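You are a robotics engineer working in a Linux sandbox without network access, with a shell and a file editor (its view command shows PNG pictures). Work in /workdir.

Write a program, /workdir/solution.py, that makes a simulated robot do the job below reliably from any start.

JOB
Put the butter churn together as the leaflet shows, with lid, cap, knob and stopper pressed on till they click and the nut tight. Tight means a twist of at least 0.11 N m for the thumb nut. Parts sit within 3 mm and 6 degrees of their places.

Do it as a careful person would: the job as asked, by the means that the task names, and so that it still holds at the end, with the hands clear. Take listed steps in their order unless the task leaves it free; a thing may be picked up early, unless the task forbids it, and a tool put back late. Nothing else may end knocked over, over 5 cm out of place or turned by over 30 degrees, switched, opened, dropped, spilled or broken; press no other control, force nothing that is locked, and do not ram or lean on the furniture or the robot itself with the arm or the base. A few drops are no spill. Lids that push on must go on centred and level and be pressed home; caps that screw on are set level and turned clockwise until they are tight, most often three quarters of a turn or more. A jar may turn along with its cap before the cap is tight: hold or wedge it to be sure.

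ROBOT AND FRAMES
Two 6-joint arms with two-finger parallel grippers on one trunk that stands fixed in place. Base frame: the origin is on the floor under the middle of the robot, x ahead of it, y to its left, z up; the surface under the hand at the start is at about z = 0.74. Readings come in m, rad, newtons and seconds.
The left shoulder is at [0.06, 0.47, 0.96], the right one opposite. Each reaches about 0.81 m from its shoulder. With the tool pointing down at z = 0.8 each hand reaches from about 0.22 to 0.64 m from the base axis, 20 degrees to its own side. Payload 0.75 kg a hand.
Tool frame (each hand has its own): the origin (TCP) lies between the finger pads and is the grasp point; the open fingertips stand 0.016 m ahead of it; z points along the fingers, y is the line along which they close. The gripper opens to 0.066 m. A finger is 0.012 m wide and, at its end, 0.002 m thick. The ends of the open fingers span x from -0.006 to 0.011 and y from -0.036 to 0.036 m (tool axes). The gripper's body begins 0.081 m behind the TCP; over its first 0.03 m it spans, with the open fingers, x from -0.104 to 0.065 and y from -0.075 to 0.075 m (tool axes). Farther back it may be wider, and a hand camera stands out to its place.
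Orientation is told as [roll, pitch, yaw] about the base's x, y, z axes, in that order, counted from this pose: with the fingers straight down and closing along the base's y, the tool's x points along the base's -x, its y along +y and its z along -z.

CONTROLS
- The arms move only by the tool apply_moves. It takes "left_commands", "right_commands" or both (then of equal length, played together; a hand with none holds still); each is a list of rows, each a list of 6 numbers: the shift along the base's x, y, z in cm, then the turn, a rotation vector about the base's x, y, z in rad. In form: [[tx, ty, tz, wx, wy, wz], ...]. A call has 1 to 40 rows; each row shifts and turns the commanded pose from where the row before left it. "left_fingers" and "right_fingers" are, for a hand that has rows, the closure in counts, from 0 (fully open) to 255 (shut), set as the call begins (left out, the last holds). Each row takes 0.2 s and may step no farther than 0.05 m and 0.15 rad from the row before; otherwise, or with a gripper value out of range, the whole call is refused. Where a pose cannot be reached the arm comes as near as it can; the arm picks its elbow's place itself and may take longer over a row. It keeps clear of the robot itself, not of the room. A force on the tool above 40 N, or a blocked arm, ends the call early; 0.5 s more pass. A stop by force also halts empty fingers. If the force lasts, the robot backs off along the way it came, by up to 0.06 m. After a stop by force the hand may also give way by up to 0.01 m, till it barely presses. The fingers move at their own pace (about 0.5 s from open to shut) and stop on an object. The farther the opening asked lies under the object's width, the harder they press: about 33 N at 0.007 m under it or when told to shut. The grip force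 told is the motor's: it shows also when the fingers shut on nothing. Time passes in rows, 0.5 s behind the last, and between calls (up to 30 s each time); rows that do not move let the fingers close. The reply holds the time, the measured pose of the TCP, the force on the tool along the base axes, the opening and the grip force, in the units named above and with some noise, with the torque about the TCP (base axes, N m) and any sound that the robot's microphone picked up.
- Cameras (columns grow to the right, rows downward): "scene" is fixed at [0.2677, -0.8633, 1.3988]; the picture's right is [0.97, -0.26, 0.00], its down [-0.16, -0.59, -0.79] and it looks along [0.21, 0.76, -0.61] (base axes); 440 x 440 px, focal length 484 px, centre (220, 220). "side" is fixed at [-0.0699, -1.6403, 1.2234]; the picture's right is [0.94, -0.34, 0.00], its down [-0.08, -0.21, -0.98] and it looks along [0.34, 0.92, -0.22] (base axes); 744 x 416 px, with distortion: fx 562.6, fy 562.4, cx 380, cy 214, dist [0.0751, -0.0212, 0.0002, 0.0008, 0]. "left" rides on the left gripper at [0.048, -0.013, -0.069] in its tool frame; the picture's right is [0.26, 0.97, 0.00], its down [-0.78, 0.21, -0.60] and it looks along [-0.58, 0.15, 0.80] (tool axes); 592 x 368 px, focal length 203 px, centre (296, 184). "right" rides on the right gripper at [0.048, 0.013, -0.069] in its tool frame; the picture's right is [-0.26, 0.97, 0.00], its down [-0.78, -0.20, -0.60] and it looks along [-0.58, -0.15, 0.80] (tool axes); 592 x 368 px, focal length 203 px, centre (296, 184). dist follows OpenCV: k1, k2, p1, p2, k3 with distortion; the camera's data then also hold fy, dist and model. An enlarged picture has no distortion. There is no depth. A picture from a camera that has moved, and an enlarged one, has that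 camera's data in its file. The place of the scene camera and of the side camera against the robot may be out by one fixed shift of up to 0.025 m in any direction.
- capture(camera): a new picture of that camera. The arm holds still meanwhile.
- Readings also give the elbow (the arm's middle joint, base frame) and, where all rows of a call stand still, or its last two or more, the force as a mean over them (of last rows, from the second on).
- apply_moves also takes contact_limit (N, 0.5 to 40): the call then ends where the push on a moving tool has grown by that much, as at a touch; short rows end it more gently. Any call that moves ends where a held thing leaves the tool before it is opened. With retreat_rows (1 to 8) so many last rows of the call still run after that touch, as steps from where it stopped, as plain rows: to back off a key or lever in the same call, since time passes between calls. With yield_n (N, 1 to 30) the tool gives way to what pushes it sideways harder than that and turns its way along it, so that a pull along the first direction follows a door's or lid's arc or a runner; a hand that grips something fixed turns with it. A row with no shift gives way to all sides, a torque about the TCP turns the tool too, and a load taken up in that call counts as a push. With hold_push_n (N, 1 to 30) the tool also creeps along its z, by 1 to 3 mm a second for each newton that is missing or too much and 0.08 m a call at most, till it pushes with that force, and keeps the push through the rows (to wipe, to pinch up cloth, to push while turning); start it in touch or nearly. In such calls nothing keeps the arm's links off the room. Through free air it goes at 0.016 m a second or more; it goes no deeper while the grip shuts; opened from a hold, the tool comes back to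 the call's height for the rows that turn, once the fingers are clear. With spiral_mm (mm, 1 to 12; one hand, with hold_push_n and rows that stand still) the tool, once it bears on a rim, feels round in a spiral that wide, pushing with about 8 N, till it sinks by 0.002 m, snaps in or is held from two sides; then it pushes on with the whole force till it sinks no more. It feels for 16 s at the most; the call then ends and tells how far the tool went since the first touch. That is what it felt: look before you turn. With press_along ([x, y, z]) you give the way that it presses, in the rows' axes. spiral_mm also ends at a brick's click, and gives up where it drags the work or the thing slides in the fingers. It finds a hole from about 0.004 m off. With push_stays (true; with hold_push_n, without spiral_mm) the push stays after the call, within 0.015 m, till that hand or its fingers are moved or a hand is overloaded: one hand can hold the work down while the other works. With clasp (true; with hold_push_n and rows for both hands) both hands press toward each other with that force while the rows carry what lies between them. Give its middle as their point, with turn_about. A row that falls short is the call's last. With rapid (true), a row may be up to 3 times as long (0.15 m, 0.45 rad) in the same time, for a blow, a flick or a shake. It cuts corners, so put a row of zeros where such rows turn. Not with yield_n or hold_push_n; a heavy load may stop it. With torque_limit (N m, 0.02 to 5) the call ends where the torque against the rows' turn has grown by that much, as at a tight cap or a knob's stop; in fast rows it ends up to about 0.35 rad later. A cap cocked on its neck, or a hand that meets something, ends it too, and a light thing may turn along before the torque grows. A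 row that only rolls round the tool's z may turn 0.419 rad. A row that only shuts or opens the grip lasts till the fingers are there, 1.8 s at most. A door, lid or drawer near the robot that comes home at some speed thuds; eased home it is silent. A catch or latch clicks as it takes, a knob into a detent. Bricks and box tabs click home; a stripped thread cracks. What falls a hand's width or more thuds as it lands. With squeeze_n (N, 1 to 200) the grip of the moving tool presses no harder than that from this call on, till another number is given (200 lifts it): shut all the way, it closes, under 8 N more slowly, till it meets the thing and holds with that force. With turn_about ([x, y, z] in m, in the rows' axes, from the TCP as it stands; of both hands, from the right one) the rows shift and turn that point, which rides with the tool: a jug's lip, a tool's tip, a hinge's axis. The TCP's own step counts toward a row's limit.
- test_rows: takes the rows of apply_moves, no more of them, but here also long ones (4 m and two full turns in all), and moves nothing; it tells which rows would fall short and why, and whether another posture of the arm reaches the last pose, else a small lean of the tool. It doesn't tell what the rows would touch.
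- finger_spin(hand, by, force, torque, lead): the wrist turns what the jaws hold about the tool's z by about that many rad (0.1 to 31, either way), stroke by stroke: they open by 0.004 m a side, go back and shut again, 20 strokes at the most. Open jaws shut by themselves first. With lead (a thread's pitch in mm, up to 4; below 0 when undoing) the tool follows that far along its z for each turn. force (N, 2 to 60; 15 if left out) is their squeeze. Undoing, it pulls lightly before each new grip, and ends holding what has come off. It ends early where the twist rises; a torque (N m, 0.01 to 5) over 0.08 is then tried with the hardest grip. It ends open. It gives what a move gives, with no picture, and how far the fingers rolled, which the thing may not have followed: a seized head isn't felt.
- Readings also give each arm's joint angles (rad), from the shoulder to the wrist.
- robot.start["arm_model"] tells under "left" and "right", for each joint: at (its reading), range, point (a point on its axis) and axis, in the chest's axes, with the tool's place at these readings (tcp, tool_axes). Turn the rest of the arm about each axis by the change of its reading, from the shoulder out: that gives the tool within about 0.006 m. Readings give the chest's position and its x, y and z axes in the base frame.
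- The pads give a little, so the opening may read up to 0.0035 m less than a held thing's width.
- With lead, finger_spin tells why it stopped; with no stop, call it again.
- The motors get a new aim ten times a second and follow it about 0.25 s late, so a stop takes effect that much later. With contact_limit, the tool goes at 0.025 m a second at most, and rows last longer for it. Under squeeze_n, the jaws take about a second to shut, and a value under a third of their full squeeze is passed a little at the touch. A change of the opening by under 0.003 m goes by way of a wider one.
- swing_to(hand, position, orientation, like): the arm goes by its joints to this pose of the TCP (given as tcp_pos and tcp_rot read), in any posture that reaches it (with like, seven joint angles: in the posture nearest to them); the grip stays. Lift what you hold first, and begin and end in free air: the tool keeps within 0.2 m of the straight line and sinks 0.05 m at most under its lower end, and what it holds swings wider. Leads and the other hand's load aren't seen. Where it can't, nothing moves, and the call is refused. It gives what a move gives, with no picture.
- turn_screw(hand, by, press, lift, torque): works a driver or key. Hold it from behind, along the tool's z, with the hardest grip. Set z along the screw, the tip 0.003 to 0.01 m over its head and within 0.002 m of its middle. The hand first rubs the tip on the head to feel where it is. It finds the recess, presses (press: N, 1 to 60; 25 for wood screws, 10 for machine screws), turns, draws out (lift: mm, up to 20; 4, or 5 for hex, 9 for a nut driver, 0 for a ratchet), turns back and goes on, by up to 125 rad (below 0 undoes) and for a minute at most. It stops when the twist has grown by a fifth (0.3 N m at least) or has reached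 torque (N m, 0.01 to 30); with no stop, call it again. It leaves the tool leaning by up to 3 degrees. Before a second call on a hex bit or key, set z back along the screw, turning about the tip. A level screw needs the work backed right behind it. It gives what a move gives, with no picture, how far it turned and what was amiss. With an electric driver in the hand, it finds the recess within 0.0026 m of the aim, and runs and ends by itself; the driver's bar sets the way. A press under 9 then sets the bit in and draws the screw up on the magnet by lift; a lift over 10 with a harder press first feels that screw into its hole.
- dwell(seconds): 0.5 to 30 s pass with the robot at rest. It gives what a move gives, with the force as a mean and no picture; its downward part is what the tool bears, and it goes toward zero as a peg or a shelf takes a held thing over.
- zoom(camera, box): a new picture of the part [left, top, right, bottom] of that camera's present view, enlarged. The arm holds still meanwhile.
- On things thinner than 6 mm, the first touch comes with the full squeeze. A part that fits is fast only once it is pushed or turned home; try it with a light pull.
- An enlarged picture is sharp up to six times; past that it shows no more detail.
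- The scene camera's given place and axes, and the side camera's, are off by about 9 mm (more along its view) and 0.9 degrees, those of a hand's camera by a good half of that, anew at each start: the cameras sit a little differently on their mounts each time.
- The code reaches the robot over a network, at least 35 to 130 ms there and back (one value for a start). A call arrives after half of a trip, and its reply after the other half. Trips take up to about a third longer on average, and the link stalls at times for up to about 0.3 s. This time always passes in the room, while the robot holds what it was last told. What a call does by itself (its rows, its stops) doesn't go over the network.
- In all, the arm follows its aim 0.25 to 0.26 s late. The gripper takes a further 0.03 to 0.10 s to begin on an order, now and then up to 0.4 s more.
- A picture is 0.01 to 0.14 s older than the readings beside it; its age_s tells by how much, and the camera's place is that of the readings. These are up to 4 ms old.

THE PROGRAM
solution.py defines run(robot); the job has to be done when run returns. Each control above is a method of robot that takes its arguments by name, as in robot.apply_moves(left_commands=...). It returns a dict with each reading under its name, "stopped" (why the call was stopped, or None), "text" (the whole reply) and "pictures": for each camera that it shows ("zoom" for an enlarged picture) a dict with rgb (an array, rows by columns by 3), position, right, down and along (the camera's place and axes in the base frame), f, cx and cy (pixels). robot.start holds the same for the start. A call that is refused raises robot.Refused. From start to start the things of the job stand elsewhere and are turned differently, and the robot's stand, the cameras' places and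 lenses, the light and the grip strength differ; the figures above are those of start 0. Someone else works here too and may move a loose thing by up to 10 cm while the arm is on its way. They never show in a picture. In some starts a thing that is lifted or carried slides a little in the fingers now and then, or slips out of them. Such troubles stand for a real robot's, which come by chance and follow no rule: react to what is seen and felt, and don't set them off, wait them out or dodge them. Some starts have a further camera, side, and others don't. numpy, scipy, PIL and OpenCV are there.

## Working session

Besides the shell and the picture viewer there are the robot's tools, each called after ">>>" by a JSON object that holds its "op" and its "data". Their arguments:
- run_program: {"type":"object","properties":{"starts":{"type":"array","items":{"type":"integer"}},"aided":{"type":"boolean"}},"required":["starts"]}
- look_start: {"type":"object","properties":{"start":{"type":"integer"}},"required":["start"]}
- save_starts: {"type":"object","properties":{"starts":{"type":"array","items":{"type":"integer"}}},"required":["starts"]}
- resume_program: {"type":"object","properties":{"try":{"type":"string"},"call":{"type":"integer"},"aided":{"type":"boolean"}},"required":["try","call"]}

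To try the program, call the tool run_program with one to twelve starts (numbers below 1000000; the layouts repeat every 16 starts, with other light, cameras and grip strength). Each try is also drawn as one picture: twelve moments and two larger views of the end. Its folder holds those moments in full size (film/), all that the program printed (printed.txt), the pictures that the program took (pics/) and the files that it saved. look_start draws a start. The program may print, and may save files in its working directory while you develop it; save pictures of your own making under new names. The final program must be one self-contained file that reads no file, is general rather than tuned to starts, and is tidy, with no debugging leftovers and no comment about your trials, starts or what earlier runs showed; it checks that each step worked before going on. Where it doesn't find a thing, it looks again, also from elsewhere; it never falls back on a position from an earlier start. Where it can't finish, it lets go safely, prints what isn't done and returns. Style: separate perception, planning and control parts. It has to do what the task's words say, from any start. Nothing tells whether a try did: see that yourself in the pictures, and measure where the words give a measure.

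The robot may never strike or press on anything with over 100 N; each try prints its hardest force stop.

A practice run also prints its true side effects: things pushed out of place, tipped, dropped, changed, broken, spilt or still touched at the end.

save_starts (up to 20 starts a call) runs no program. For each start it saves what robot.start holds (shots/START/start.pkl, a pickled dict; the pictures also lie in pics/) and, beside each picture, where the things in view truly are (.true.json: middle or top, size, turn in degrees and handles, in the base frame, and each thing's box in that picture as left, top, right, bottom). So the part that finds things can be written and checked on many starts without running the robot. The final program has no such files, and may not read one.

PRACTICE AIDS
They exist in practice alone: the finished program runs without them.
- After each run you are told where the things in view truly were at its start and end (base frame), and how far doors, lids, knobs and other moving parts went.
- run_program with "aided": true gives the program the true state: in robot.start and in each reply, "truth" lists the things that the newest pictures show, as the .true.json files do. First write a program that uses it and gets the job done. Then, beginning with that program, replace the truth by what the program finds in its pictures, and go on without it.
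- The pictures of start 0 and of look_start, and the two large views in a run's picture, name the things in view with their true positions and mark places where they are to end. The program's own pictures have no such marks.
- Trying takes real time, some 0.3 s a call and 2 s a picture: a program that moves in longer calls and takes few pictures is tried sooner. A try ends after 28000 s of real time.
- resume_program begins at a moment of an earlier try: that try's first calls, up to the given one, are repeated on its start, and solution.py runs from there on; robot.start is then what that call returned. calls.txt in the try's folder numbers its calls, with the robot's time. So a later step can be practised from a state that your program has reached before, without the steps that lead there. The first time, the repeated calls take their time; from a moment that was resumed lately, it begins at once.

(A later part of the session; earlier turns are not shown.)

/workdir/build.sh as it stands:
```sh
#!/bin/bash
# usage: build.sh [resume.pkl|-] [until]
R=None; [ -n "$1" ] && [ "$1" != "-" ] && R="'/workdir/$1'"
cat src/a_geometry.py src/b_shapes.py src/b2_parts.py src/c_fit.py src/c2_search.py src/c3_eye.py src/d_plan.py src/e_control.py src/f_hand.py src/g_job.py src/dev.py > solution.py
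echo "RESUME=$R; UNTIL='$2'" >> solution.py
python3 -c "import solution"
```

>>> {"op": "run_program", "data": {"starts": [94,98,99,100,117,120,121,122], "aided": true}}

```text
start 94: the program ran to its end; ended at 353 s after 211 calls; force stops 0; side effects: none; picture: runs/055_start94/film.png
truly, at the start (base frame, m): churn jar middle [0.587, 0.033, 0.805], turned -116.0 degrees; churn paddle middle [0.436, 0.137, 0.814], turned 115.0 degrees; small gear middle [0.466, -0.046, 0.745], turned -100.0 degrees; crank wheel middle [0.508, -0.397, 0.769], turned 3.0 degrees; churn lid middle [0.414, 0.425, 0.777], turned -89.0 degrees; shaft cap middle [0.639, -0.147, 0.754], turned 75.0 degrees; thumb nut middle [0.513, -0.152, 0.754], turned 10.0 degrees; crank knob middle [0.595, -0.105, 0.764], turned 34.0 degrees; filler stopper middle [0.621, -0.314, 0.759], turned -110.0 degrees; parts board middle [0.572, -0.237, 0.744], turned -90.0 degrees; parts board middle [0.545, 0.395, 0.753], turned -87.0 degrees
truly, at the end (base frame, m): churn jar middle [0.271, 0.001, 0.805], turned -163.0 degrees; churn paddle middle [0.271, 0.001, 0.822], turned 90.0 degrees; small gear middle [0.466, -0.046, 0.745], turned -100.0 degrees; crank wheel middle [0.508, -0.397, 0.769], turned 3.0 degrees; churn lid middle [0.271, 0.001, 0.891], turned -178.0 degrees; shaft cap middle [0.639, -0.147, 0.754], turned 75.0 degrees; thumb nut middle [0.513, -0.152, 0.754], turned 10.0 degrees; crank knob middle [0.595, -0.105, 0.764], turned 34.0 degrees; filler stopper middle [0.621, -0.314, 0.759], turned -110.0 degrees; parts board middle [0.545, 0.395, 0.753], turned -87.0 degrees; checked cloth middle [0.387, -0.745, 0.754]
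trying again, as the jar is not where it was
trying again, as the jar is not where it was
stopped: until lid
not done: gear, cap, wheel, nut, knob, stopper

start 98: the program ran to its end; ended at 388 s after 236 calls; force stops 0; side effects: none; picture: runs/055_start98/film.png
truly, at the start (base frame, m): churn jar middle [0.478, -0.152, 0.805], turned 96.0 degrees; churn paddle middle [0.625, -0.029, 0.814], turned 91.0 degrees; small gear middle [0.569, -0.163, 0.745], turned 171.0 degrees; crank wheel middle [0.631, -0.504, 0.771], turned -131.0 degrees; churn lid middle [0.492, 0.31, 0.777], turned 45.0 degrees; shaft cap middle [0.527, -0.529, 0.754], turned 119.0 degrees; thumb nut middle [0.484, -0.46, 0.754], turned -9.0 degrees; crank knob middle [0.788, -0.417, 0.756], turned -24.0 degrees; filler stopper middle [0.42, -0.397, 0.759], turned -57.0 degrees; parts board middle [0.534, 0.222, 0.753], turned -106.0 degrees; parts board middle [0.557, -0.481, 0.744], turned -84.0 degrees
truly, at the end (base frame, m): churn jar middle [0.277, 0.002, 0.805], turned 124.0 degrees; churn paddle middle [0.277, 0.002, 0.822], turned -165.0 degrees; small gear middle [0.569, -0.163, 0.745], turned 171.0 degrees; crank wheel middle [0.631, -0.504, 0.771], turned -131.0 degrees; churn lid middle [0.277, 0.002, 0.892], turned -178.0 degrees; shaft cap middle [0.527, -0.529, 0.754], turned 119.0 degrees; thumb nut middle [0.484, -0.46, 0.754], turned -9.0 degrees; crank knob middle [0.788, -0.417, 0.756], turned -24.0 degrees; filler stopper middle [0.42, -0.397, 0.759], turned -57.0 degrees; parts board middle [0.557, -0.481, 0.744], turned -84.0 degrees; red tape gun middle [0.441, 0.777, 0.769], turned 10.0 degrees
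trying again, as stopped in row 11 (right hand): the held thing left the tool; the commanded pose is now the measured one
trying again, as the jar is not where it was
stopped: until lid
not done: gear, cap, wheel, nut, knob, stopper

start 99: the program ran to its end; ended at 346 s after 204 calls; force stops 0; side effects: none; picture: runs/055_start99/film.png
truly, at the start (base frame, m): churn jar middle [0.397, 0.076, 0.805], turned 124.0 degrees; churn paddle middle [0.642, 0.29, 0.822], turned 9.0 degrees; small gear middle [0.561, -0.293, 0.753], turned 34.0 degrees; crank wheel middle [0.711, -0.268, 0.771], turned -158.0 degrees; churn lid middle [0.463, 0.386, 0.777], turned -175.0 degrees; shaft cap middle [0.642, -0.16, 0.754], turned -116.0 degrees; thumb nut middle [0.565, -0.147, 0.754], turned -143.0 degrees; crank knob middle [0.641, 0.087, 0.756], turned 166.0 degrees; filler stopper middle [0.586, -0.361, 0.759], turned 24.0 degrees; parts board middle [0.561, -0.23, 0.744], turned -93.0 degrees; parts board middle [0.539, 0.411, 0.753], turned -81.0 degrees
truly, at the end (base frame, m): churn jar middle [0.271, 0.005, 0.805], turned 119.0 degrees; churn paddle middle [0.271, 0.005, 0.822], turned -43.0 degrees; small gear middle [0.561, -0.293, 0.753], turned 34.0 degrees; crank wheel middle [0.711, -0.268, 0.771], turned -158.0 degrees; churn lid middle [0.272, 0.005, 0.892], turned -179.0 degrees; shaft cap middle [0.642, -0.16, 0.754], turned -116.0 degrees; thumb nut middle [0.565, -0.147, 0.754], turned -143.0 degrees; crank knob middle [0.641, 0.087, 0.756], turned 166.0 degrees; filler stopper middle [0.586, -0.361, 0.759], turned 24.0 degrees; parts board middle [0.539, 0.411, 0.753], turned -81.0 degrees; checked cloth middle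 [0.387, -0.745, 0.754]
trying again, as the jar is not where it was
stopped: until lid
not done: gear, cap, wheel, nut, knob, stopper

start 100: the program ran to its end; ended at 325 s after 201 calls; force stops 0; side effects: none; picture: runs/055_start100/film.png
truly, at the start (base frame, m): churn jar middle [0.438, -0.094, 0.805], turned 179.0 degrees; churn paddle middle [0.615, 0.005, 0.814], turned 43.0 degrees; small gear middle [0.587, -0.335, 0.753], turned -98.0 degrees; crank wheel middle [0.742, -0.347, 0.763], turned -171.0 degrees; churn lid middle [0.48, 0.356, 0.777], turned -36.0 degrees; shaft cap middle [0.566, -0.117, 0.746], turned -109.0 degrees; thumb nut middle [0.409, -0.221, 0.754], turned 61.0 degrees; crank knob middle [0.622, -0.123, 0.756], turned -123.0 degrees; filler stopper middle [0.452, -0.373, 0.759], turned -175.0 degrees; parts board middle [0.539, -0.356, 0.744], turned -98.0 degrees; parts board middle [0.556, 0.277, 0.753], turned -94.0 degrees
truly, at the end (base frame, m): churn jar middle [0.273, 0.008, 0.805], turned -163.0 degrees; churn paddle middle [0.273, 0.008, 0.822], turned 135.0 degrees; small gear middle [0.587, -0.335, 0.753], turned -98.0 degrees; crank wheel middle [0.742, -0.347, 0.763], turned -171.0 degrees; churn lid middle [0.273, 0.008, 0.891], turned -179.0 degrees; shaft cap middle [0.566, -0.117, 0.746], turned -109.0 degrees; thumb nut middle [0.409, -0.221, 0.754], turned 61.0 degrees; crank knob middle [0.622, -0.123, 0.756], turned -123.0 degrees; filler stopper middle [0.452, -0.373, 0.759], turned -175.0 degrees; parts board middle [0.539, -0.356, 0.744], turned -98.0 degrees; parts board middle [0.556, 0.277, 0.753], turned -94.0 degrees
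stopped: until lid
not done: gear, cap, wheel, nut, knob, stopper

start 117: the program ran to its end; ended at 396 s after 235 calls; force stops 0; side effects: none; picture: runs/055_start117/film.png
truly, at the start (base frame, m): churn jar middle [0.4, -0.065, 0.805], turned 91.0 degrees; churn paddle middle [0.506, 0.089, 0.814], turned 30.0 degrees; small gear middle [0.643, -0.385, 0.753], turned 85.0 degrees; crank wheel middle [0.435, -0.434, 0.771], turned -58.0 degrees; churn lid middle [0.516, 0.373, 0.777], turned -101.0 degrees; shaft cap middle [0.441, -0.338, 0.754], turned 63.0 degrees; thumb nut middle [0.642, -0.492, 0.754], turned -78.0 degrees; crank knob middle [0.6, -0.003, 0.756], turned 149.0 degrees; filler stopper middle [0.695, -0.327, 0.759], turned -175.0 degrees; parts board middle [0.559, -0.371, 0.744], turned -86.0 degrees; parts board middle [0.567, 0.295, 0.753], turned -90.0 degrees
truly, at the end (base frame, m): churn jar middle [0.271, 0.003, 0.805], turned 61.0 degrees; churn paddle middle [0.271, 0.003, 0.822], turned 5.0 degrees; small gear middle [0.643, -0.385, 0.753], turned 85.0 degrees; crank wheel middle [0.435, -0.434, 0.771], turned -58.0 degrees; churn lid middle [0.271, 0.003, 0.891], turned -176.0 degrees; shaft cap middle [0.441, -0.338, 0.754], turned 63.0 degrees; thumb nut middle [0.642, -0.492, 0.754], turned -78.0 degrees; crank knob middle [0.6, -0.003, 0.756], turned 149.0 degrees; filler stopper middle [0.695, -0.327, 0.759], turned -175.0 degrees; parts board middle [0.559, -0.371, 0.744], turned -86.0 degrees; parts board middle [0.567, 0.295, 0.753], turned -90.0 degrees
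trying again, as the jar is not where it was
trying again, as the jar is not where it was
trying again, as stopped in row 23 (right hand): the held thing left the tool; the commanded pose is now the measured one
stopped: until lid
not done: gear, cap, wheel, nut, knob, stopper

start 120: the program ran to its end; ended at 393 s after 232 calls; force stops 0; side effects: none; picture: runs/055_start120/film.png
truly, at the start (base frame, m): churn jar middle [0.429, 0.103, 0.805], turned -63.0 degrees; churn paddle middle [0.57, 0.241, 0.822], turned -3.0 degrees; small gear middle [0.557, -0.203, 0.753], turned 137.0 degrees; crank wheel middle [0.746, -0.21, 0.766], turned 42.0 degrees; churn lid middle [0.601, 0.376, 0.777], turned 110.0 degrees; shaft cap middle [0.532, -0.272, 0.754], turned -166.0 degrees; thumb nut middle [0.451, -0.297, 0.754], turned 45.0 degrees; crank knob middle [0.563, 0.079, 0.756], turned -148.0 degrees; filler stopper middle [0.59, -0.355, 0.759], turned 17.0 degrees; red tape gun middle [0.441, 0.977, 0.769], turned 10.0 degrees; parts board middle [0.572, -0.237, 0.744], turned -90.0 degrees
truly, at the end (base frame, m): churn jar middle [0.276, -0.006, 0.805], turned -76.0 degrees; churn paddle middle [0.276, -0.006, 0.822], turned -45.0 degrees; small gear middle [0.557, -0.203, 0.753], turned 137.0 degrees; crank wheel middle [0.746, -0.21, 0.766], turned 42.0 degrees; churn lid middle [0.277, -0.007, 0.892], turned -180.0 degrees; shaft cap middle [0.532, -0.272, 0.754], turned -166.0 degrees; thumb nut middle [0.451, -0.297, 0.754], turned 45.0 degrees; crank knob middle [0.563, 0.079, 0.756], turned -148.0 degrees; filler stopper middle [0.59, -0.355, 0.759], turned 17.0 degrees; checked cloth middle [0.387, -0.745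, 0.754]; parts board middle [0.566, 0.355, 0.753], turned -89.0 degrees
trying again, as the jar is not where it was
trying again, as stopped in row 17 (right hand): the held thing left the tool; the commanded pose is now the measured one
stopped: until lid
not done: gear, cap, wheel, nut, knob, stopper

start 121: the program ran to its end; ended at 404 s after 254 calls; force stops 0; side effects: none; picture: runs/055_start121/film.png
truly, at the start (base frame, m): churn jar middle [0.491, 0.113, 0.805], turned -38.0 degrees; churn paddle middle [0.59, 0.279, 0.822], turned -155.0 degrees; small gear middle [0.679, 0.17, 0.745], turned 120.0 degrees; crank wheel middle [0.612, -0.336, 0.771], turned -129.0 degrees; churn lid middle [0.604, 0.442, 0.777], turned -37.0 degrees; shaft cap middle [0.399, -0.016, 0.746], turned -150.0 degrees; thumb nut middle [0.609, -0.211, 0.754], turned -110.0 degrees; crank knob middle [0.527, -0.218, 0.764], turned -120.0 degrees; filler stopper middle [0.41, -0.309, 0.759], turned -4.0 degrees
truly, at the end (base frame, m): churn jar middle [0.277, -0.001, 0.805], turned -44.0 degrees; churn paddle middle [0.277, -0.001, 0.822], turned 165.0 degrees; small gear middle [0.679, 0.17, 0.745], turned 120.0 degrees; crank wheel middle [0.612, -0.336, 0.771], turned -129.0 degrees; churn lid middle [0.277, -0.001, 0.891], turned 179.0 degrees; shaft cap middle [0.3, -0.249, 0.746], turned -166.0 degrees; thumb nut middle [0.609, -0.211, 0.754], turned -110.0 degrees; crank knob middle [0.527, -0.218, 0.764], turned -120.0 degrees; filler stopper middle [0.41, -0.309, 0.759], turned -4.0 degrees; parts board middle [0.539, 0.406, 0.753], turned -99.0 degrees; checked cloth middle [0.387, -0.745, 0.754]
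trying again, as the jar is not where it was
stopped: until lid
not done: gear, cap, wheel, nut, knob, stopper

start 122: the program ran to its end; ended at 368 s after 219 calls; force stops 0; side effects: none; picture: runs/055_start122/film.png
truly, at the start (base frame, m): churn jar middle [0.5, 0.012, 0.805], turned -163.0 degrees; churn paddle middle [0.663, -0.073, 0.814], turned 122.0 degrees; small gear middle [0.611, -0.354, 0.753], turned -53.0 degrees; crank wheel middle [0.451, -0.476, 0.771], turned 164.0 degrees; churn lid middle [0.496, 0.22, 0.777], turned 105.0 degrees; shaft cap middle [0.732, -0.41, 0.754], turned -107.0 degrees; thumb nut middle [0.578, -0.217, 0.754], turned 12.0 degrees; crank knob middle [0.518, -0.222, 0.764], turned 87.0 degrees; filler stopper middle [0.552, -0.408, 0.759], turned 166.0 degrees
truly, at the end (base frame, m): churn jar middle [0.27, -0.006, 0.805], turned -176.0 degrees; churn paddle middle [0.27, -0.006, 0.822], turned -112.0 degrees; small gear middle [0.611, -0.354, 0.753], turned -53.0 degrees; crank wheel middle [0.451, -0.476, 0.771], turned 164.0 degrees; churn lid middle [0.27, -0.006, 0.892], turned -179.0 degrees; shaft cap middle [0.732, -0.41, 0.754], turned -107.0 degrees; thumb nut middle [0.578, -0.217, 0.754], turned 12.0 degrees; crank knob middle [0.518, -0.222, 0.764], turned 87.0 degrees; filler stopper middle [0.552, -0.408, 0.759], turned 166.0 degrees; parts board middle [0.609, -0.363, 0.744], turned -94.0 degrees
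stopped: until lid
not done: gear, cap, wheel, nut, knob, stopper
```

```bash
cd /workdir; cp final_052.py solution.py; for s in 98 117 120; do echo "=== $s"; grep INJECT runs/055_start$s/log.txt; grep -v "lean \|miss " runs/055_start$s/log.txt | grep -v "truth \(gear\|wheel\|cap\|nut\|knob\|stopper\|leaflet\|lid\|cloth\|muslin\|gun\)" | grep -B7 -A12 "> apply.*left the tool" | cut -c1-170; done; echo; grep -h "REL lid\|aside" runs/05[45]_start*/log.txt | cut -c1-120 | awk '{print}' | grep "0.009" | cut -d' ' -f5- | head -40
```

```text
=== 98
[0 0s] INJECT A (0, -0.1)
[55 81s] ===== jar
[58 86s] sight jar 0.88 0.76 n693 [ 479.7 -165.2  738.9] tilt 2.7 yaw -0.2 v3
[61 86s] way in 0.07 [-0.02 -0.01  0.  ] []
[63 89s] sight jar 0.79 0.75 n668 [ 479.4 -155.7  737.6] tilt 0.0 yaw -0.1 v5
[65 92s] sight jar 0.76 0.76 n637 [ 479.6 -155.7  738.1] tilt 0.0 yaw -0.1 v6
[67 96s]   gripped 0.0041 33.0 [  3.6 -53.4 126.6] tilt 179.6 yaw -132.8 [ 0.76  0.71  1.16 -0.04  1.31 -0.06]
[70 100s]   load 0.68 0.72 [ -1.4 -50.5 126.9] tilt 178.3 yaw -132.9 0.0041 v7
[71 103s]   > apply_moves stopped in row 11 (right hand): the held thing left the tool; the commanded pose is now the measured one HEARD None
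[71 103s] SETBACK stopped in row 11 (right hand): the held thing left the tool; the commanded pose is now the measured one 
[71 103s]    truth jar [0.412, -0.127, 0.805] 112.0 tilt 0 [0.74, 0.87]
[71 103s]    truth paddle [0.625, -0.029, 0.814] 91.0 tilt 0 [0.74, 0.888]
[77 113s] scout jar 0.87 0.69 m0.74 n727 [ 418.1 -131.2  744. ] tilt 0.0 yaw -0.0 err[ 6 -4  4] T0 cpu 11
[80 116s] sight jar 0.87 0.77 n690 [ 415.  -131.6  737.2] tilt 0.1 yaw -0.0 v8
[81 116s] way in 0.0 [0. 0. 0.] []
[83 119s] sight jar 0.80 0.73 n666 [ 415.2 -131.4  737.7] tilt 0.0 yaw -0.0 v9
[85 122s] sight jar 0.76 0.74 n624 [ 414.7 -131.2  738.2] tilt 0.1 yaw -0.0 v10
[87 125s]   gripped 0.0033 32.8 [  4.1 -52.6 123.3] tilt 179.9 yaw -126.4 [ 0.89  0.6   1.37 -0.04  1.21 -0.05]
[89 127s]   load 0.75 0.73 [  3.4 -51.7 123.4] tilt 179.0 yaw -126.4 0.0033 v11
[91 133s]   load 0.76 0.73 [  3.3 -51.6 123.4] tilt 179.0 yaw -126.4 0.0033 v12
[93 137s]   lower 4.0 [-1.03 -1.56 16.54] [0.6 1.6 0.2]
=== 117
[0 0s] INJECT A (-0.04, -0.08)
[114 190s] sight jar 0.83 0.85 n710 [231.9 -78.6 735.2] tilt 0.1 yaw -30.3 v17
[117 195s] sight jar 0.77 0.83 n693 [235.7 -79.2 735.6] tilt 0.1 yaw -30.3 v18
[118 195s] way in 0.0 [0. 0. 0.] []
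[120 198s] sight jar 0.73 0.83 n668 [235.5 -79.9 736.1] tilt 0.0 yaw -30.3 v19
[122 201s] sight jar 0.67 0.59 n651 [235.8 -80.1 736.5] tilt 0.0 yaw -30.3 v20
[124 204s]   gripped 0.0034 32.8 [  3.  -54.1 127.1] tilt 179.9 yaw -123.8 [ 1.24  0.51  1.52 -0.02  1.12  0.79]
[127 206s]   load 0.69 0.71 [  1.8 -45.6 149.1] tilt 176.5 yaw -123.8 0.0034 v22
[128 212s]   > apply_moves stopped in row 23 (right hand): the held thing left the tool; the commanded pose is now the measured one HEARD None
[128 212s] SETBACK stopped in row 23 (right hand): the held thing left the tool; the commanded pose is now the measured one 
[128 212s]    truth jar [0.235, -0.01, 0.805] 62.0 tilt 0 [0.74, 0.87]
[128 212s]    truth paddle [0.288, 0.465, 0.991] 72.0 tilt 10 [0.909, 1.074]
[134 223s] scout jar 0.82 0.81 m0.74 n693 [233.8  -9.1 744.2] tilt 0.2 yaw -0.0 err[-1  1  4] T0 cpu 21
[137 227s] sight jar 0.79 0.83 n695 [238.4  -9.5 735. ] tilt 0.0 yaw -0.0 v23
[138 227s] way in 0.06466811137182375 [0. 0. 0.] []
[140 231s] sight jar 0.76 0.71 n668 [238.7 -10.4 735.8] tilt 0.0 yaw -0.1 v24
[142 234s] sight jar 0.68 0.60 n649 [238.6 -10.3 735.9] tilt 0.0 yaw -0.1 v25
[144 237s]   gripped 0.0033 33.3 [  1.7 -54.3 124.8] tilt 179.9 yaw -151.2 [ 1.28  0.73  1.13 -0.02  1.29  0.77]
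[146 239s]   load 0.69 0.61 [  2.  -51.1 125.6] tilt 178.7 yaw -151.2 0.0033 v26
[148 245s]   load 0.72 0.62 [  1.9 -50.7 125.7] tilt 178.5 yaw -151.2 0.0033 v27
[150 250s]   lower 4.0 [ 0.71  0.4  20.02] [ 2.2  2.9 -0.3]
=== 120
[0 0s] INJECT A (-0.04, 0.09)
[110 180s] sight jar 0.73 1.00 n734 [227.6  97.  739.5] tilt 1.0 yaw -15.2 v20
[113 185s] sight jar 0.71 0.85 n694 [229.4  90.7 738.4] tilt 0.3 yaw -15.2 v21
[114 185s] way in 0.09 [-0.   -0.04  0.  ] []
[116 188s] sight jar 0.70 0.84 n667 [227.8  91.9 738.8] tilt 0.1 yaw -14.5 v22
[118 191s] sight jar 0.71 0.96 n610 [228.1  92.3 739.6] tilt 0.0 yaw -14.4 v23
[120 195s]   gripped 0.0038 21.8 [  3.5 -54.6 125.1] tilt 179.9 yaw -2.2 [ 1.28  0.72  1.13  0.    1.28 -1.55]
[123 200s]   load 0.62 0.96 [ -2.5 -47.1 126.4] tilt 176.6 yaw -2.1 0.004 v24
[124 204s]   > apply_moves stopped in row 17 (right hand): the held thing left the tool; the commanded pose is now the measured one HEARD None
[124 204s] SETBACK stopped in row 17 (right hand): the held thing left the tool; the commanded pose is now the measured one 
[124 204s]    truth jar [0.253, 0.005, 0.805] -75.0 tilt 0 [0.74, 0.87]
[124 204s]    truth paddle [0.294, 0.473, 0.994] 22.0 tilt 1 [0.92, 1.069]
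[130 217s] scout jar 0.74 1.00 m0.74 n699 [248.7  10.1 744.4] tilt 0.4 yaw -0.3 err[-4  5  4] T0 cpu 27
[133 220s] sight jar 0.66 0.83 n693 [251.    9.6 738. ] tilt 0.5 yaw -0.3 v25
[134 220s] way in 0.07020203522861203 [-0.   -0.02  0.  ] []
[136 224s] sight jar 0.68 0.84 n665 [251.2   8.4 738.7] tilt 0.1 yaw -0.4 v26
[138 227s] sight jar 0.65 1.00 n608 [251.1   8.5 739.4] tilt 0.0 yaw -0.4 v27
[140 230s]   gripped 0.0036 21.6 [  3.2 -56.1 123.8] tilt 179.6 yaw -131.3 [1.28 0.74 1.1  0.01 1.29 0.44]
[143 234s]   load 0.64 0.98 [  3.4 -51.  122.3] tilt 178.6 yaw -131.4 0.0036 v28
[145 238s]   load 0.64 0.93 [  3.4 -51.  122.5] tilt 178.6 yaw -131.4 0.0036 v29
[147 242s]   lower 4.0 [ 0.49 -2.99 16.88] [ -7.1 -19.8  -5.6]

REL lid 0.009000000000000001 [ 1.05  0.78 -4.99] [277.8  -1.3 858.9] tilt 0.9 yaw -179.5
REL lid 0.009000000000000001 [ 0.25 -1.64 -5.47] [276.8  -2.2 864.8] tilt 1.1 yaw 179.9
REL lid 0.009000000000000001 [ 1.04  0.4  -4.81] [273.1  -2.6 859.8] tilt 0.6 yaw -178.6
REL lid 0.009000000000000001 [-0.17 -0.26 -4.07] [279.3 -16.9 860.3] tilt 0.7 yaw -179.9
REL lid 0.009000000000000001 [-0.39  0.05 -4.81] [275.8  -9.  863.5] tilt 0.9 yaw -178.8
REL lid 0.009000000000000001 [ 1.1  -0.49 -5.29] [277.9   1.9 862.3] tilt 0.4 yaw -179.4
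REL lid 0.009000000000000001 [-0.88 -0.02 -4.87] [275.9  -3.7 860.1] tilt 0.9 yaw -178.6
REL lid 0.009000000000000001 [ 1.3  -0.37 -6.48] [277.2  -0.9 861.7] tilt 1.4 yaw -178.9
REL lid 0.009000000000000001 [ 0.05  0.08 -5.23] [278.8  -0.4 865.8] tilt 0.3 yaw -179.3
REL lid 0.009000000000000001 [ 1.1  -0.18 -5.06] [279.6   2.2 859.6] tilt 1.2 yaw -178.8
REL lid 0.009000000000000001 [ 0.25 -1.29 -5.3 ] [275.4 -14.1 864.7] tilt 1.3 yaw -179.3
REL lid 0.009000000000000001 [-0.07  0.1  -4.78] [275.4  -0.6 860.2] tilt 1.0 yaw -179.6
REL lid 0.009000000000000001 [-0.37 -0.51 -4.56] [268.4  -6.8 864.2] tilt 0.6 yaw -178.9
REL lid 0.009000000000000001 [ 0.93 -0.98 -5.11] [278.1  -2.6 862.8] tilt 1.4 yaw -180.0
REL lid 0.009000000000000001 [-0.12  0.08 -4.77] [274.8   1.8 865.6] tilt 0.9 yaw -179.6
REL lid 0.009000000000000001 [ 1.4  -0.08 -5.07] [276.1  -0.7 859.9] tilt 1.4 yaw -179.3
REL lid 0.009000000000000001 [ 0.7   0.92 -4.93] [275.2   3.8 860. ] tilt 0.7 yaw -178.4
REL lid 0.009000000000000001 [-0.07 -1.2  -4.86] [275.5  -1.3 864.4] tilt 1.2 yaw -179.7
REL lid 0.009000000000000001 [ 0.93  0.5  -4.67] [273.7   2.9 860. ] tilt 1.1 yaw -179.3
```

```bash
cd /workdir; rm -rf src_056; cp -r src src_056; ./build.sh
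```

```text
(no output)
```

>>> {"op": "run_program", "data": {"starts": [130,131,132,133,134,135,136,137,138,139,140,141], "aided": true}}

```text
start 130: the program ran to its end; ended at 1072 s after 620 calls; force stops 0; side effects: none; picture: runs/056_start130/film.png
truly, at the start (base frame, m): churn jar middle [0.478, -0.152, 0.805], turned 96.0 degrees; churn paddle middle [0.625, -0.029, 0.814], turned 91.0 degrees; small gear middle [0.569, -0.163, 0.745], turned 171.0 degrees; crank wheel middle [0.631, -0.504, 0.771], turned -131.0 degrees; churn lid middle [0.492, 0.31, 0.777], turned 45.0 degrees; shaft cap middle [0.527, -0.529, 0.754], turned 119.0 degrees; thumb nut middle [0.484, -0.46, 0.754], turned -9.0 degrees; crank knob middle [0.788, -0.417, 0.756], turned -24.0 degrees; filler stopper middle [0.42, -0.397, 0.759], turned -57.0 degrees; parts board middle [0.534, 0.222, 0.753], turned -106.0 degrees
truly, at the end (base frame, m): churn jar middle [0.266, 0.004, 0.805], turned 133.0 degrees; churn paddle middle [0.266, 0.004, 0.822], turned -170.0 degrees; small gear middle [0.266, 0.004, 0.883], turned -170.0 degrees; crank wheel middle [0.238, -0.011, 0.901], turned -53.0 degrees; churn lid middle [0.266, 0.004, 0.891], turned -175.0 degrees; shaft cap middle [0.266, 0.004, 0.895], turned -178.0 degrees; thumb nut middle [0.228, 0.001, 0.915], turned 146.0 degrees; crank knob middle [0.259, -0.04, 0.923], turned -167.0 degrees; filler stopper middle [0.3, 0.007, 0.889], turned -36.0 degrees; parts board middle [0.557, -0.481, 0.744], turned -84.0 degrees; red tape gun middle [0.441, 0.777, 0.769], turned 10.0 degrees
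trying again, as the lid does not go into the jar
trying again, as the nut is not in the hand
the nut bears a twist of 0.27 N m
the churn is put together

start 131: the program ran to its end; ended at 1125 s after 647 calls; force stops 0; side effects: none; picture: runs/056_start131/film.png
truly, at the start (base frame, m): churn jar middle [0.397, 0.076, 0.805], turned 124.0 degrees; churn paddle middle [0.642, 0.29, 0.822], turned 9.0 degrees; small gear middle [0.561, -0.293, 0.753], turned 34.0 degrees; crank wheel middle [0.711, -0.268, 0.771], turned -158.0 degrees; churn lid middle [0.463, 0.386, 0.777], turned -175.0 degrees; shaft cap middle [0.642, -0.16, 0.754], turned -116.0 degrees; thumb nut middle [0.565, -0.147, 0.754], turned -143.0 degrees; crank knob middle [0.641, 0.087, 0.756], turned 166.0 degrees; filler stopper middle [0.586, -0.361, 0.759], turned 24.0 degrees; parts board middle [0.561, -0.23, 0.744], turned -93.0 degrees
truly, at the end (base frame, m): churn jar middle [0.271, 0.0, 0.805], turned 115.0 degrees; churn paddle middle [0.271, 0.0, 0.822], turned -43.0 degrees; small gear middle [0.271, -0.001, 0.883], turned 47.0 degrees; crank wheel middle [0.243, 0.009, 0.902], turned 50.0 degrees; churn lid middle [0.271, -0.001, 0.892], turned -177.0 degrees; shaft cap middle [0.271, -0.001, 0.895], turned 67.0 degrees; thumb nut middle [0.233, -0.003, 0.916], turned -76.0 degrees; crank knob middle [0.265, 0.036, 0.924], turned -22.0 degrees; filler stopper middle [0.305, 0.001, 0.89], turned 13.0 degrees; parts board middle [0.539, 0.411, 0.753], turned -81.0 degrees; checked cloth middle [0.387, -0.745, 0.754]
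the nut bears a twist of 0.28 N m
the churn is put together

start 132: the program ran to its end; ended at 616 s after 416 calls; force stops 0; side effects: none; picture: runs/056_start132/film.png
truly, at the start (base frame, m): churn jar middle [0.438, -0.094, 0.805], turned 179.0 degrees; churn paddle middle [0.615, 0.005, 0.814], turned 43.0 degrees; small gear middle [0.588, -0.335, 0.753], turned -98.0 degrees; crank wheel middle [0.742, -0.347, 0.763], turned -171.0 degrees; churn lid middle [0.479, 0.356, 0.777], turned -36.0 degrees; shaft cap middle [0.566, -0.116, 0.746], turned -109.0 degrees; thumb nut middle [0.409, -0.221, 0.754], turned 61.0 degrees; crank knob middle [0.622, -0.122, 0.756], turned -123.0 degrees; filler stopper middle [0.452, -0.373, 0.759], turned -175.0 degrees; parts board middle [0.556, 0.278, 0.753], turned -94.0 degrees; parts board middle [0.539, -0.355, 0.744], turned -98.0 degrees
truly, at the end (base frame, m): churn jar middle [0.279, -0.009, 0.805], turned -163.0 degrees; churn paddle middle [0.279, -0.009, 0.822], turned 134.0 degrees; small gear middle [0.279, -0.009, 0.883], turned -138.0 degrees; crank wheel middle [0.252, -0.021, 0.901], turned -44.0 degrees; churn lid middle [0.279, -0.009, 0.891], turned -178.0 degrees; shaft cap middle [0.279, -0.009, 0.895], turned 89.0 degrees; thumb nut middle [0.409, -0.221, 0.754], turned 61.0 degrees; crank knob middle [0.622, -0.122, 0.756], turned -123.0 degrees; filler stopper middle [0.452, -0.373, 0.759], turned -175.0 degrees; parts board middle [0.539, -0.355, 0.744], turned -98.0 degrees; parts board middle [0.556, 0.278, 0.753], turned -94.0 degrees
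trying again, as the left hand cannot take the nut
trying again, as the left hand cannot take the nut
trying again, as the left hand cannot take the nut
trying again, as the left hand cannot take the nut
trying again, as the left hand cannot take the nut
trying again, as the left hand cannot take the nut
stopped: the left hand cannot take the nut
not done: nut, knob, stopper

start 133: the program ran to its end; ended at 1065 s after 610 calls; force stops 0; side effects: none; picture: runs/056_start133/film.png
truly, at the start (base frame, m): churn jar middle [0.4, -0.065, 0.805], turned 91.0 degrees; churn paddle middle [0.506, 0.089, 0.814], turned 30.0 degrees; small gear middle [0.643, -0.385, 0.753], turned 85.0 degrees; crank wheel middle [0.435, -0.434, 0.771], turned -58.0 degrees; churn lid middle [0.516, 0.374, 0.777], turned -101.0 degrees; shaft cap middle [0.441, -0.338, 0.754], turned 63.0 degrees; thumb nut middle [0.643, -0.492, 0.754], turned -78.0 degrees; crank knob middle [0.6, -0.002, 0.756], turned 149.0 degrees; filler stopper middle [0.696, -0.327, 0.759], turned -175.0 degrees; parts board middle [0.567, 0.295, 0.753], turned -90.0 degrees; parts board middle [0.559, -0.371, 0.744], turned -86.0 degrees
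truly, at the end (base frame, m): churn jar middle [0.274, 0.001, 0.805], turned 74.0 degrees; churn paddle middle [0.274, 0.001, 0.822], turned 4.0 degrees; small gear middle [0.274, 0.001, 0.883], turned 94.0 degrees; crank wheel middle [0.248, -0.011, 0.901], turned -35.0 degrees; churn lid middle [0.274, 0.001, 0.891], turned -174.0 degrees; shaft cap middle [0.274, 0.001, 0.895], turned 100.0 degrees; thumb nut middle [0.236, -0.003, 0.915], turned 67.0 degrees; crank knob middle [0.278, -0.031, 0.923], turned 25.0 degrees; filler stopper middle [0.307, 0.005, 0.889], turned 72.0 degrees; parts board middle [0.559, -0.371, 0.744], turned -86.0 degrees; parts board middle [0.567, 0.295, 0.753], turned -90.0 degrees
trying again, as the jar is not where it was
the nut bears a twist of 0.28 N m
the churn is put together

start 134: the program ran to its end; ended at 1012 s after 583 calls; force stops 0; side effects: none; picture: runs/056_start134/film.png
truly, at the start (base frame, m): churn jar middle [0.572, -0.01, 0.805], turned -92.0 degrees; churn paddle middle [0.587, 0.163, 0.822], turned -116.0 degrees; small gear middle [0.462, 0.017, 0.745], turned 86.0 degrees; crank wheel middle [0.537, -0.386, 0.771], turned -161.0 degrees; churn lid middle [0.511, 0.284, 0.777], turned 75.0 degrees; shaft cap middle [0.368, -0.457, 0.746], turned -175.0 degrees; thumb nut middle [0.541, -0.165, 0.754], turned 0.0 degrees; crank knob middle [0.504, -0.128, 0.756], turned 161.0 degrees; filler stopper middle [0.622, -0.417, 0.759], turned -58.0 degrees; parts board middle [0.572, -0.287, 0.744], turned -90.0 degrees; parts board middle [0.559, 0.299, 0.753], turned -90.0 degrees
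truly, at the end (base frame, m): churn jar middle [0.267, -0.013, 0.805], turned -75.0 degrees; churn paddle middle [0.267, -0.013, 0.822], turned -148.0 degrees; small gear middle [0.267, -0.013, 0.883], turned 122.0 degrees; crank wheel middle [0.239, -0.026, 0.901], turned -51.0 degrees; churn lid middle [0.267, -0.013, 0.891], turned -177.0 degrees; shaft cap middle [0.267, -0.013, 0.895], turned -120.0 degrees; thumb nut middle [0.229, -0.014, 0.915], turned 106.0 degrees; crank knob middle [0.261, -0.054, 0.923], turned 176.0 degrees; filler stopper middle [0.301, -0.011, 0.889], turned -96.0 degrees; parts board middle [0.559, 0.299, 0.753], turned -90.0 degrees; parts board middle [0.572, -0.287, 0.744], turned -90.0 degrees; checked cloth middle [0.387, -0.795, 0.754]
trying again, as the knob is in the way
trying again, as the cap is not where it was
the nut bears a twist of 0.27 N m
the churn is put together

start 135: the program ran to its end; ended at 1097 s after 584 calls; force stops 0; side effects: none; picture: runs/056_start135/film.png
truly, at the start (base frame, m): churn jar middle [0.607, 0.099, 0.805], turned 126.0 degrees; churn paddle middle [0.53, 0.265, 0.822], turned -121.0 degrees; small gear middle [0.545, -0.136, 0.753], turned 2.0 degrees; crank wheel middle [0.646, -0.333, 0.771], turned 23.0 degrees; churn lid middle [0.653, 0.424, 0.777], turned -90.0 degrees; shaft cap middle [0.385, -0.019, 0.746], turned 31.0 degrees; thumb nut middle [0.532, -0.304, 0.754], turned 154.0 degrees; crank knob middle [0.435, -0.094, 0.764], turned -74.0 degrees; filler stopper middle [0.572, -0.385, 0.752], turned -3.0 degrees; parts board middle [0.536, -0.225, 0.744], turned -78.0 degrees
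truly, at the end (base frame, m): churn jar middle [0.273, 0.005, 0.805], turned 82.0 degrees; churn paddle middle [0.274, 0.006, 0.822], turned -164.0 degrees; small gear middle [0.274, 0.005, 0.883], turned 17.0 degrees; crank wheel middle [0.247, -0.008, 0.902], turned -44.0 degrees; churn lid middle [0.274, 0.006, 0.892], turned -175.0 degrees; shaft cap middle [0.274, 0.006, 0.895], turned 38.0 degrees; thumb nut middle [0.236, 0.003, 0.916], turned -73.0 degrees; crank knob middle [0.273, -0.033, 0.924], turned -53.0 degrees; filler stopper middle [0.308, 0.008, 0.89], turned -57.0 degrees; checked cloth middle [0.387, -0.745, 0.754]; parts board middle [0.572, 0.373, 0.753], turned -90.0 degrees
the nut bears a twist of 0.25 N m
the churn is put together

start 136: the program ran to its end; ended at 1078 s after 602 calls; force stops 0; side effects: none; picture: runs/056_start136/film.png
truly, at the start (base frame, m): churn jar middle [0.429, 0.103, 0.805], turned -63.0 degrees; churn paddle middle [0.57, 0.241, 0.822], turned -3.0 degrees; small gear middle [0.557, -0.203, 0.753], turned 137.0 degrees; crank wheel middle [0.746, -0.21, 0.766], turned 42.0 degrees; churn lid middle [0.601, 0.376, 0.777], turned 110.0 degrees; shaft cap middle [0.532, -0.272, 0.754], turned -166.0 degrees; thumb nut middle [0.451, -0.297, 0.754], turned 45.0 degrees; crank knob middle [0.563, 0.079, 0.756], turned -148.0 degrees; filler stopper middle [0.59, -0.355, 0.759], turned 17.0 degrees; parts board middle [0.572, -0.237, 0.744], turned -90.0 degrees; parts board middle [0.566, 0.354, 0.753], turned -89.0 degrees
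truly, at the end (base frame, m): churn jar middle [0.274, -0.001, 0.805], turned -94.0 degrees; churn paddle middle [0.274, -0.001, 0.822], turned -44.0 degrees; small gear middle [0.274, -0.001, 0.883], turned 132.0 degrees; crank wheel middle [0.246, 0.01, 0.901], turned 54.0 degrees; churn lid middle [0.274, -0.001, 0.891], turned -178.0 degrees; shaft cap middle [0.274, -0.001, 0.895], turned -135.0 degrees; thumb nut middle [0.236, -0.003, 0.915], turned 125.0 degrees; crank knob middle [0.267, 0.038, 0.923], turned -18.0 degrees; filler stopper middle [0.308, 0.0, 0.889], turned 15.0 degrees; checked cloth middle [0.387, -0.745, 0.754]; parts board middle [0.566, 0.355, 0.753], turned -89.0 degrees
the nut bears a twist of 0.23 N m
the churn is put together

start 137: the program ran to its end; ended at 1177 s after 699 calls; force stops 0; side effects: none; picture: runs/056_start137/film.png
truly, at the start (base frame, m): churn jar middle [0.491, 0.113, 0.805], turned -38.0 degrees; churn paddle middle [0.59, 0.279, 0.822], turned -155.0 degrees; small gear middle [0.679, 0.17, 0.745], turned 120.0 degrees; crank wheel middle [0.612, -0.336, 0.771], turned -129.0 degrees; churn lid middle [0.604, 0.442, 0.777], turned -37.0 degrees; shaft cap middle [0.399, -0.016, 0.746], turned -150.0 degrees; thumb nut middle [0.609, -0.211, 0.754], turned -110.0 degrees; crank knob middle [0.527, -0.218, 0.764], turned -120.0 degrees; filler stopper middle [0.41, -0.309, 0.759], turned -4.0 degrees; parts board middle [0.551, -0.235, 0.744], turned -92.0 degrees; parts board middle [0.539, 0.405, 0.753], turned -99.0 degrees
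truly, at the end (base frame, m): churn jar middle [0.259, 0.005, 0.805], turned -78.0 degrees; churn paddle middle [0.259, 0.005, 0.822], turned 162.0 degrees; small gear middle [0.26, 0.004, 0.883], turned -18.0 degrees; crank wheel middle [0.233, -0.008, 0.901], turned -43.0 degrees; churn lid middle [0.259, 0.005, 0.891], turned -177.0 degrees; shaft cap middle [0.259, 0.005, 0.895], turned -141.0 degrees; thumb nut middle [0.222, 0.002, 0.915], turned -166.0 degrees; crank knob middle [0.259, -0.032, 0.923], turned -87.0 degrees; filler stopper middle [0.293, 0.007, 0.889], turned 15.0 degrees; parts board middle [0.539, 0.406, 0.753], turned -99.0 degrees; checked cloth middle [0.387, -0.745, 0.754]
trying again, as the two views of the jar do not agree
trying again, as the left arm cannot reach that far
trying again, as the nut is not in the hand
the nut bears a twist of 0.26 N m
the churn is put together

start 138: the program ran to its end; ended at 1299 s after 734 calls; force stops 0; side effects: none; picture: runs/056_start138/film.png
truly, at the start (base frame, m): churn jar middle [0.5, 0.012, 0.805], turned -163.0 degrees; churn paddle middle [0.663, -0.073, 0.814], turned 122.0 degrees; small gear middle [0.611, -0.353, 0.753], turned -53.0 degrees; crank wheel middle [0.451, -0.476, 0.771], turned 164.0 degrees; churn lid middle [0.496, 0.22, 0.777], turned 105.0 degrees; shaft cap middle [0.732, -0.41, 0.754], turned -107.0 degrees; thumb nut middle [0.578, -0.217, 0.754], turned 12.0 degrees; crank knob middle [0.518, -0.222, 0.764], turned 87.0 degrees; filler stopper middle [0.552, -0.408, 0.759], turned 166.0 degrees; parts board middle [0.609, -0.362, 0.744], turned -94.0 degrees
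truly, at the end (base frame, m): churn jar middle [0.262, -0.01, 0.805], turned -177.0 degrees; churn paddle middle [0.263, -0.01, 0.822], turned -97.0 degrees; small gear middle [0.263, -0.01, 0.883], turned -7.0 degrees; crank wheel middle [0.234, -0.023, 0.901], turned -49.0 degrees; churn lid middle [0.262, -0.01, 0.891], turned -177.0 degrees; shaft cap middle [0.263, -0.01, 0.895], turned 105.0 degrees; thumb nut middle [0.224, -0.012, 0.915], turned 11.0 degrees; crank knob middle [0.258, -0.05, 0.923], turned 130.0 degrees; filler stopper middle [0.296, -0.008, 0.889], turned -145.0 degrees; parts board middle [0.607, -0.365, 0.744], turned -93.0 degrees
trying again, as the left hand does not come to its place
trying again, as stopped in row 10 (right hand): the held thing left the tool; the commanded pose is now the measured one
the nut bears a twist of 0.26 N m
the churn is put together

start 139: the program ran to its end; ended at 1083 s after 601 calls; force stops 0; side effects: none; picture: runs/056_start139/film.png
truly, at the start (base frame, m): churn jar middle [0.397, -0.079, 0.805], turned -15.0 degrees; churn paddle middle [0.447, 0.072, 0.814], turned -37.0 degrees; small gear middle [0.639, -0.443, 0.753], turned -93.0 degrees; crank wheel middle [0.539, -0.476, 0.771], turned 8.0 degrees; churn lid middle [0.415, 0.362, 0.777], turned 139.0 degrees; shaft cap middle [0.567, -0.303, 0.754], turned -68.0 degrees; thumb nut middle [0.426, -0.357, 0.754], turned 32.0 degrees; crank knob middle [0.561, 0.085, 0.756], turned 167.0 degrees; filler stopper middle [0.733, -0.383, 0.752], turned -144.0 degrees; parts board middle [0.572, -0.337, 0.744], turned -90.0 degrees; parts board middle [0.537, 0.3, 0.753], turned -91.0 degrees
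truly, at the end (base frame, m): churn jar middle [0.267, -0.001, 0.805], turned -4.0 degrees; churn paddle middle [0.267, 0.0, 0.822], turned -56.0 degrees; small gear middle [0.267, -0.001, 0.883], turned -56.0 degrees; crank wheel middle [0.24, 0.008, 0.901], turned 47.0 degrees; churn lid middle [0.267, -0.001, 0.891], turned -176.0 degrees; shaft cap middle [0.267, 0.0, 0.895], turned -35.0 degrees; thumb nut middle [0.229, -0.003, 0.915], turned 87.0 degrees; crank knob middle [0.264, 0.034, 0.923], turned -57.0 degrees; filler stopper middle [0.301, 0.002, 0.889], turned 65.0 degrees; parts board middle [0.537, 0.3, 0.753], turned -91.0 degrees; parts board middle [0.571, -0.337, 0.744], turned -90.0 degrees
the nut bears a twist of 0.26 N m
the churn is put together

start 140: the program ran to its end; ended at 1287 s after 715 calls; force stops 0; side effects: none; picture: runs/056_start140/film.png
truly, at the start (base frame, m): churn jar middle [0.504, 0.036, 0.805], turned -143.0 degrees; churn paddle middle [0.586, 0.393, 0.822], turned 170.0 degrees; small gear middle [0.463, -0.389, 0.753], turned -38.0 degrees; crank wheel middle [0.567, -0.54, 0.765], turned -55.0 degrees; churn lid middle [0.442, 0.372, 0.777], turned 112.0 degrees; shaft cap middle [0.635, -0.129, 0.746], turned 125.0 degrees; thumb nut middle [0.682, -0.42, 0.754], turned -143.0 degrees; crank knob middle [0.447, -0.099, 0.756], turned 84.0 degrees; filler stopper middle [0.601, -0.329, 0.759], turned -166.0 degrees; parts board middle [0.553, -0.361, 0.744], turned -86.0 degrees; parts board middle [0.543, 0.299, 0.753], turned -96.0 degrees
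truly, at the end (base frame, m): churn jar middle [0.271, 0.007, 0.805], turned -160.0 degrees; churn paddle middle [0.271, 0.007, 0.822], turned 107.0 degrees; small gear middle [0.271, 0.007, 0.883], turned 17.0 degrees; crank wheel middle [0.244, -0.006, 0.901], turned -43.0 degrees; churn lid middle [0.271, 0.007, 0.891], turned -176.0 degrees; shaft cap middle [0.271, 0.007, 0.895], turned -3.0 degrees; thumb nut middle [0.233, 0.004, 0.915], turned 172.0 degrees; crank knob middle [0.27, -0.03, 0.923], turned 116.0 degrees; filler stopper middle [0.304, 0.01, 0.889], turned -148.0 degrees; parts board middle [0.553, -0.361, 0.744], turned -86.0 degrees; parts board middle [0.543, 0.299, 0.753], turned -96.0 degrees
the nut bears a twist of 0.28 N m
the churn is put together

start 141: the program ran to its end; ended at 407 s after 267 calls; force stops 2, the hardest at 40 N; side effects: none; picture: runs/056_start141/film.png
truly, at the start (base frame, m): churn jar middle [0.517, 0.014, 0.805], turned -95.0 degrees; churn paddle middle [0.618, 0.369, 0.822], turned 123.0 degrees; small gear middle [0.439, -0.256, 0.753], turned 36.0 degrees; crank wheel middle [0.452, -0.473, 0.771], turned -33.0 degrees; churn lid middle [0.475, 0.239, 0.777], turned 83.0 degrees; shaft cap middle [0.529, -0.081, 0.746], turned -43.0 degrees; thumb nut middle [0.58, -0.419, 0.754], turned -176.0 degrees; crank knob middle [0.423, -0.119, 0.756], turned 2.0 degrees; filler stopper middle [0.687, -0.209, 0.759], turned 23.0 degrees; parts board middle [0.572, -0.337, 0.744], turned -90.0 degrees; parts board middle [0.555, 0.296, 0.753], turned -86.0 degrees
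truly, at the end (base frame, m): churn jar middle [0.274, -0.007, 0.805], turned -140.0 degrees; churn paddle middle [0.588, 0.317, 0.775], turned -62.0 degrees; small gear middle [0.439, -0.256, 0.753], turned 36.0 degrees; crank wheel middle [0.452, -0.473, 0.771], turned -33.0 degrees; churn lid middle [0.499, 0.236, 0.777], turned 79.0 degrees; shaft cap middle [0.529, -0.081, 0.746], turned -43.0 degrees; thumb nut middle [0.58, -0.419, 0.754], turned -176.0 degrees; crank knob middle [0.423, -0.119, 0.756], turned 2.0 degrees; filler stopper middle [0.687, -0.209, 0.759], turned 23.0 degrees; parts board middle [0.572, -0.337, 0.744], turned -90.0 degrees; parts board middle [0.583, 0.288, 0.753], turned -89.0 degrees
trying again, as the paddle is not where it was
trying again, as the left hand does not come to its place
trying again, as the left hand does not come to its place
trying again, as the left hand does not come to its place
trying again, as stopped in row 8 (left hand): the force on the tool passed its limit at 40 N (the readings are from after the stop); the commanded pose is now the measured one
trying again, as the left hand does not come to its place
stopped: stopped in row 8 (left hand): the force on the tool passed its limit at 40 N (the readings are from after the stop); the commanded pose is now the measured one
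not done: paddle, lid, gear, cap, wheel, nut, knob, stopper
```

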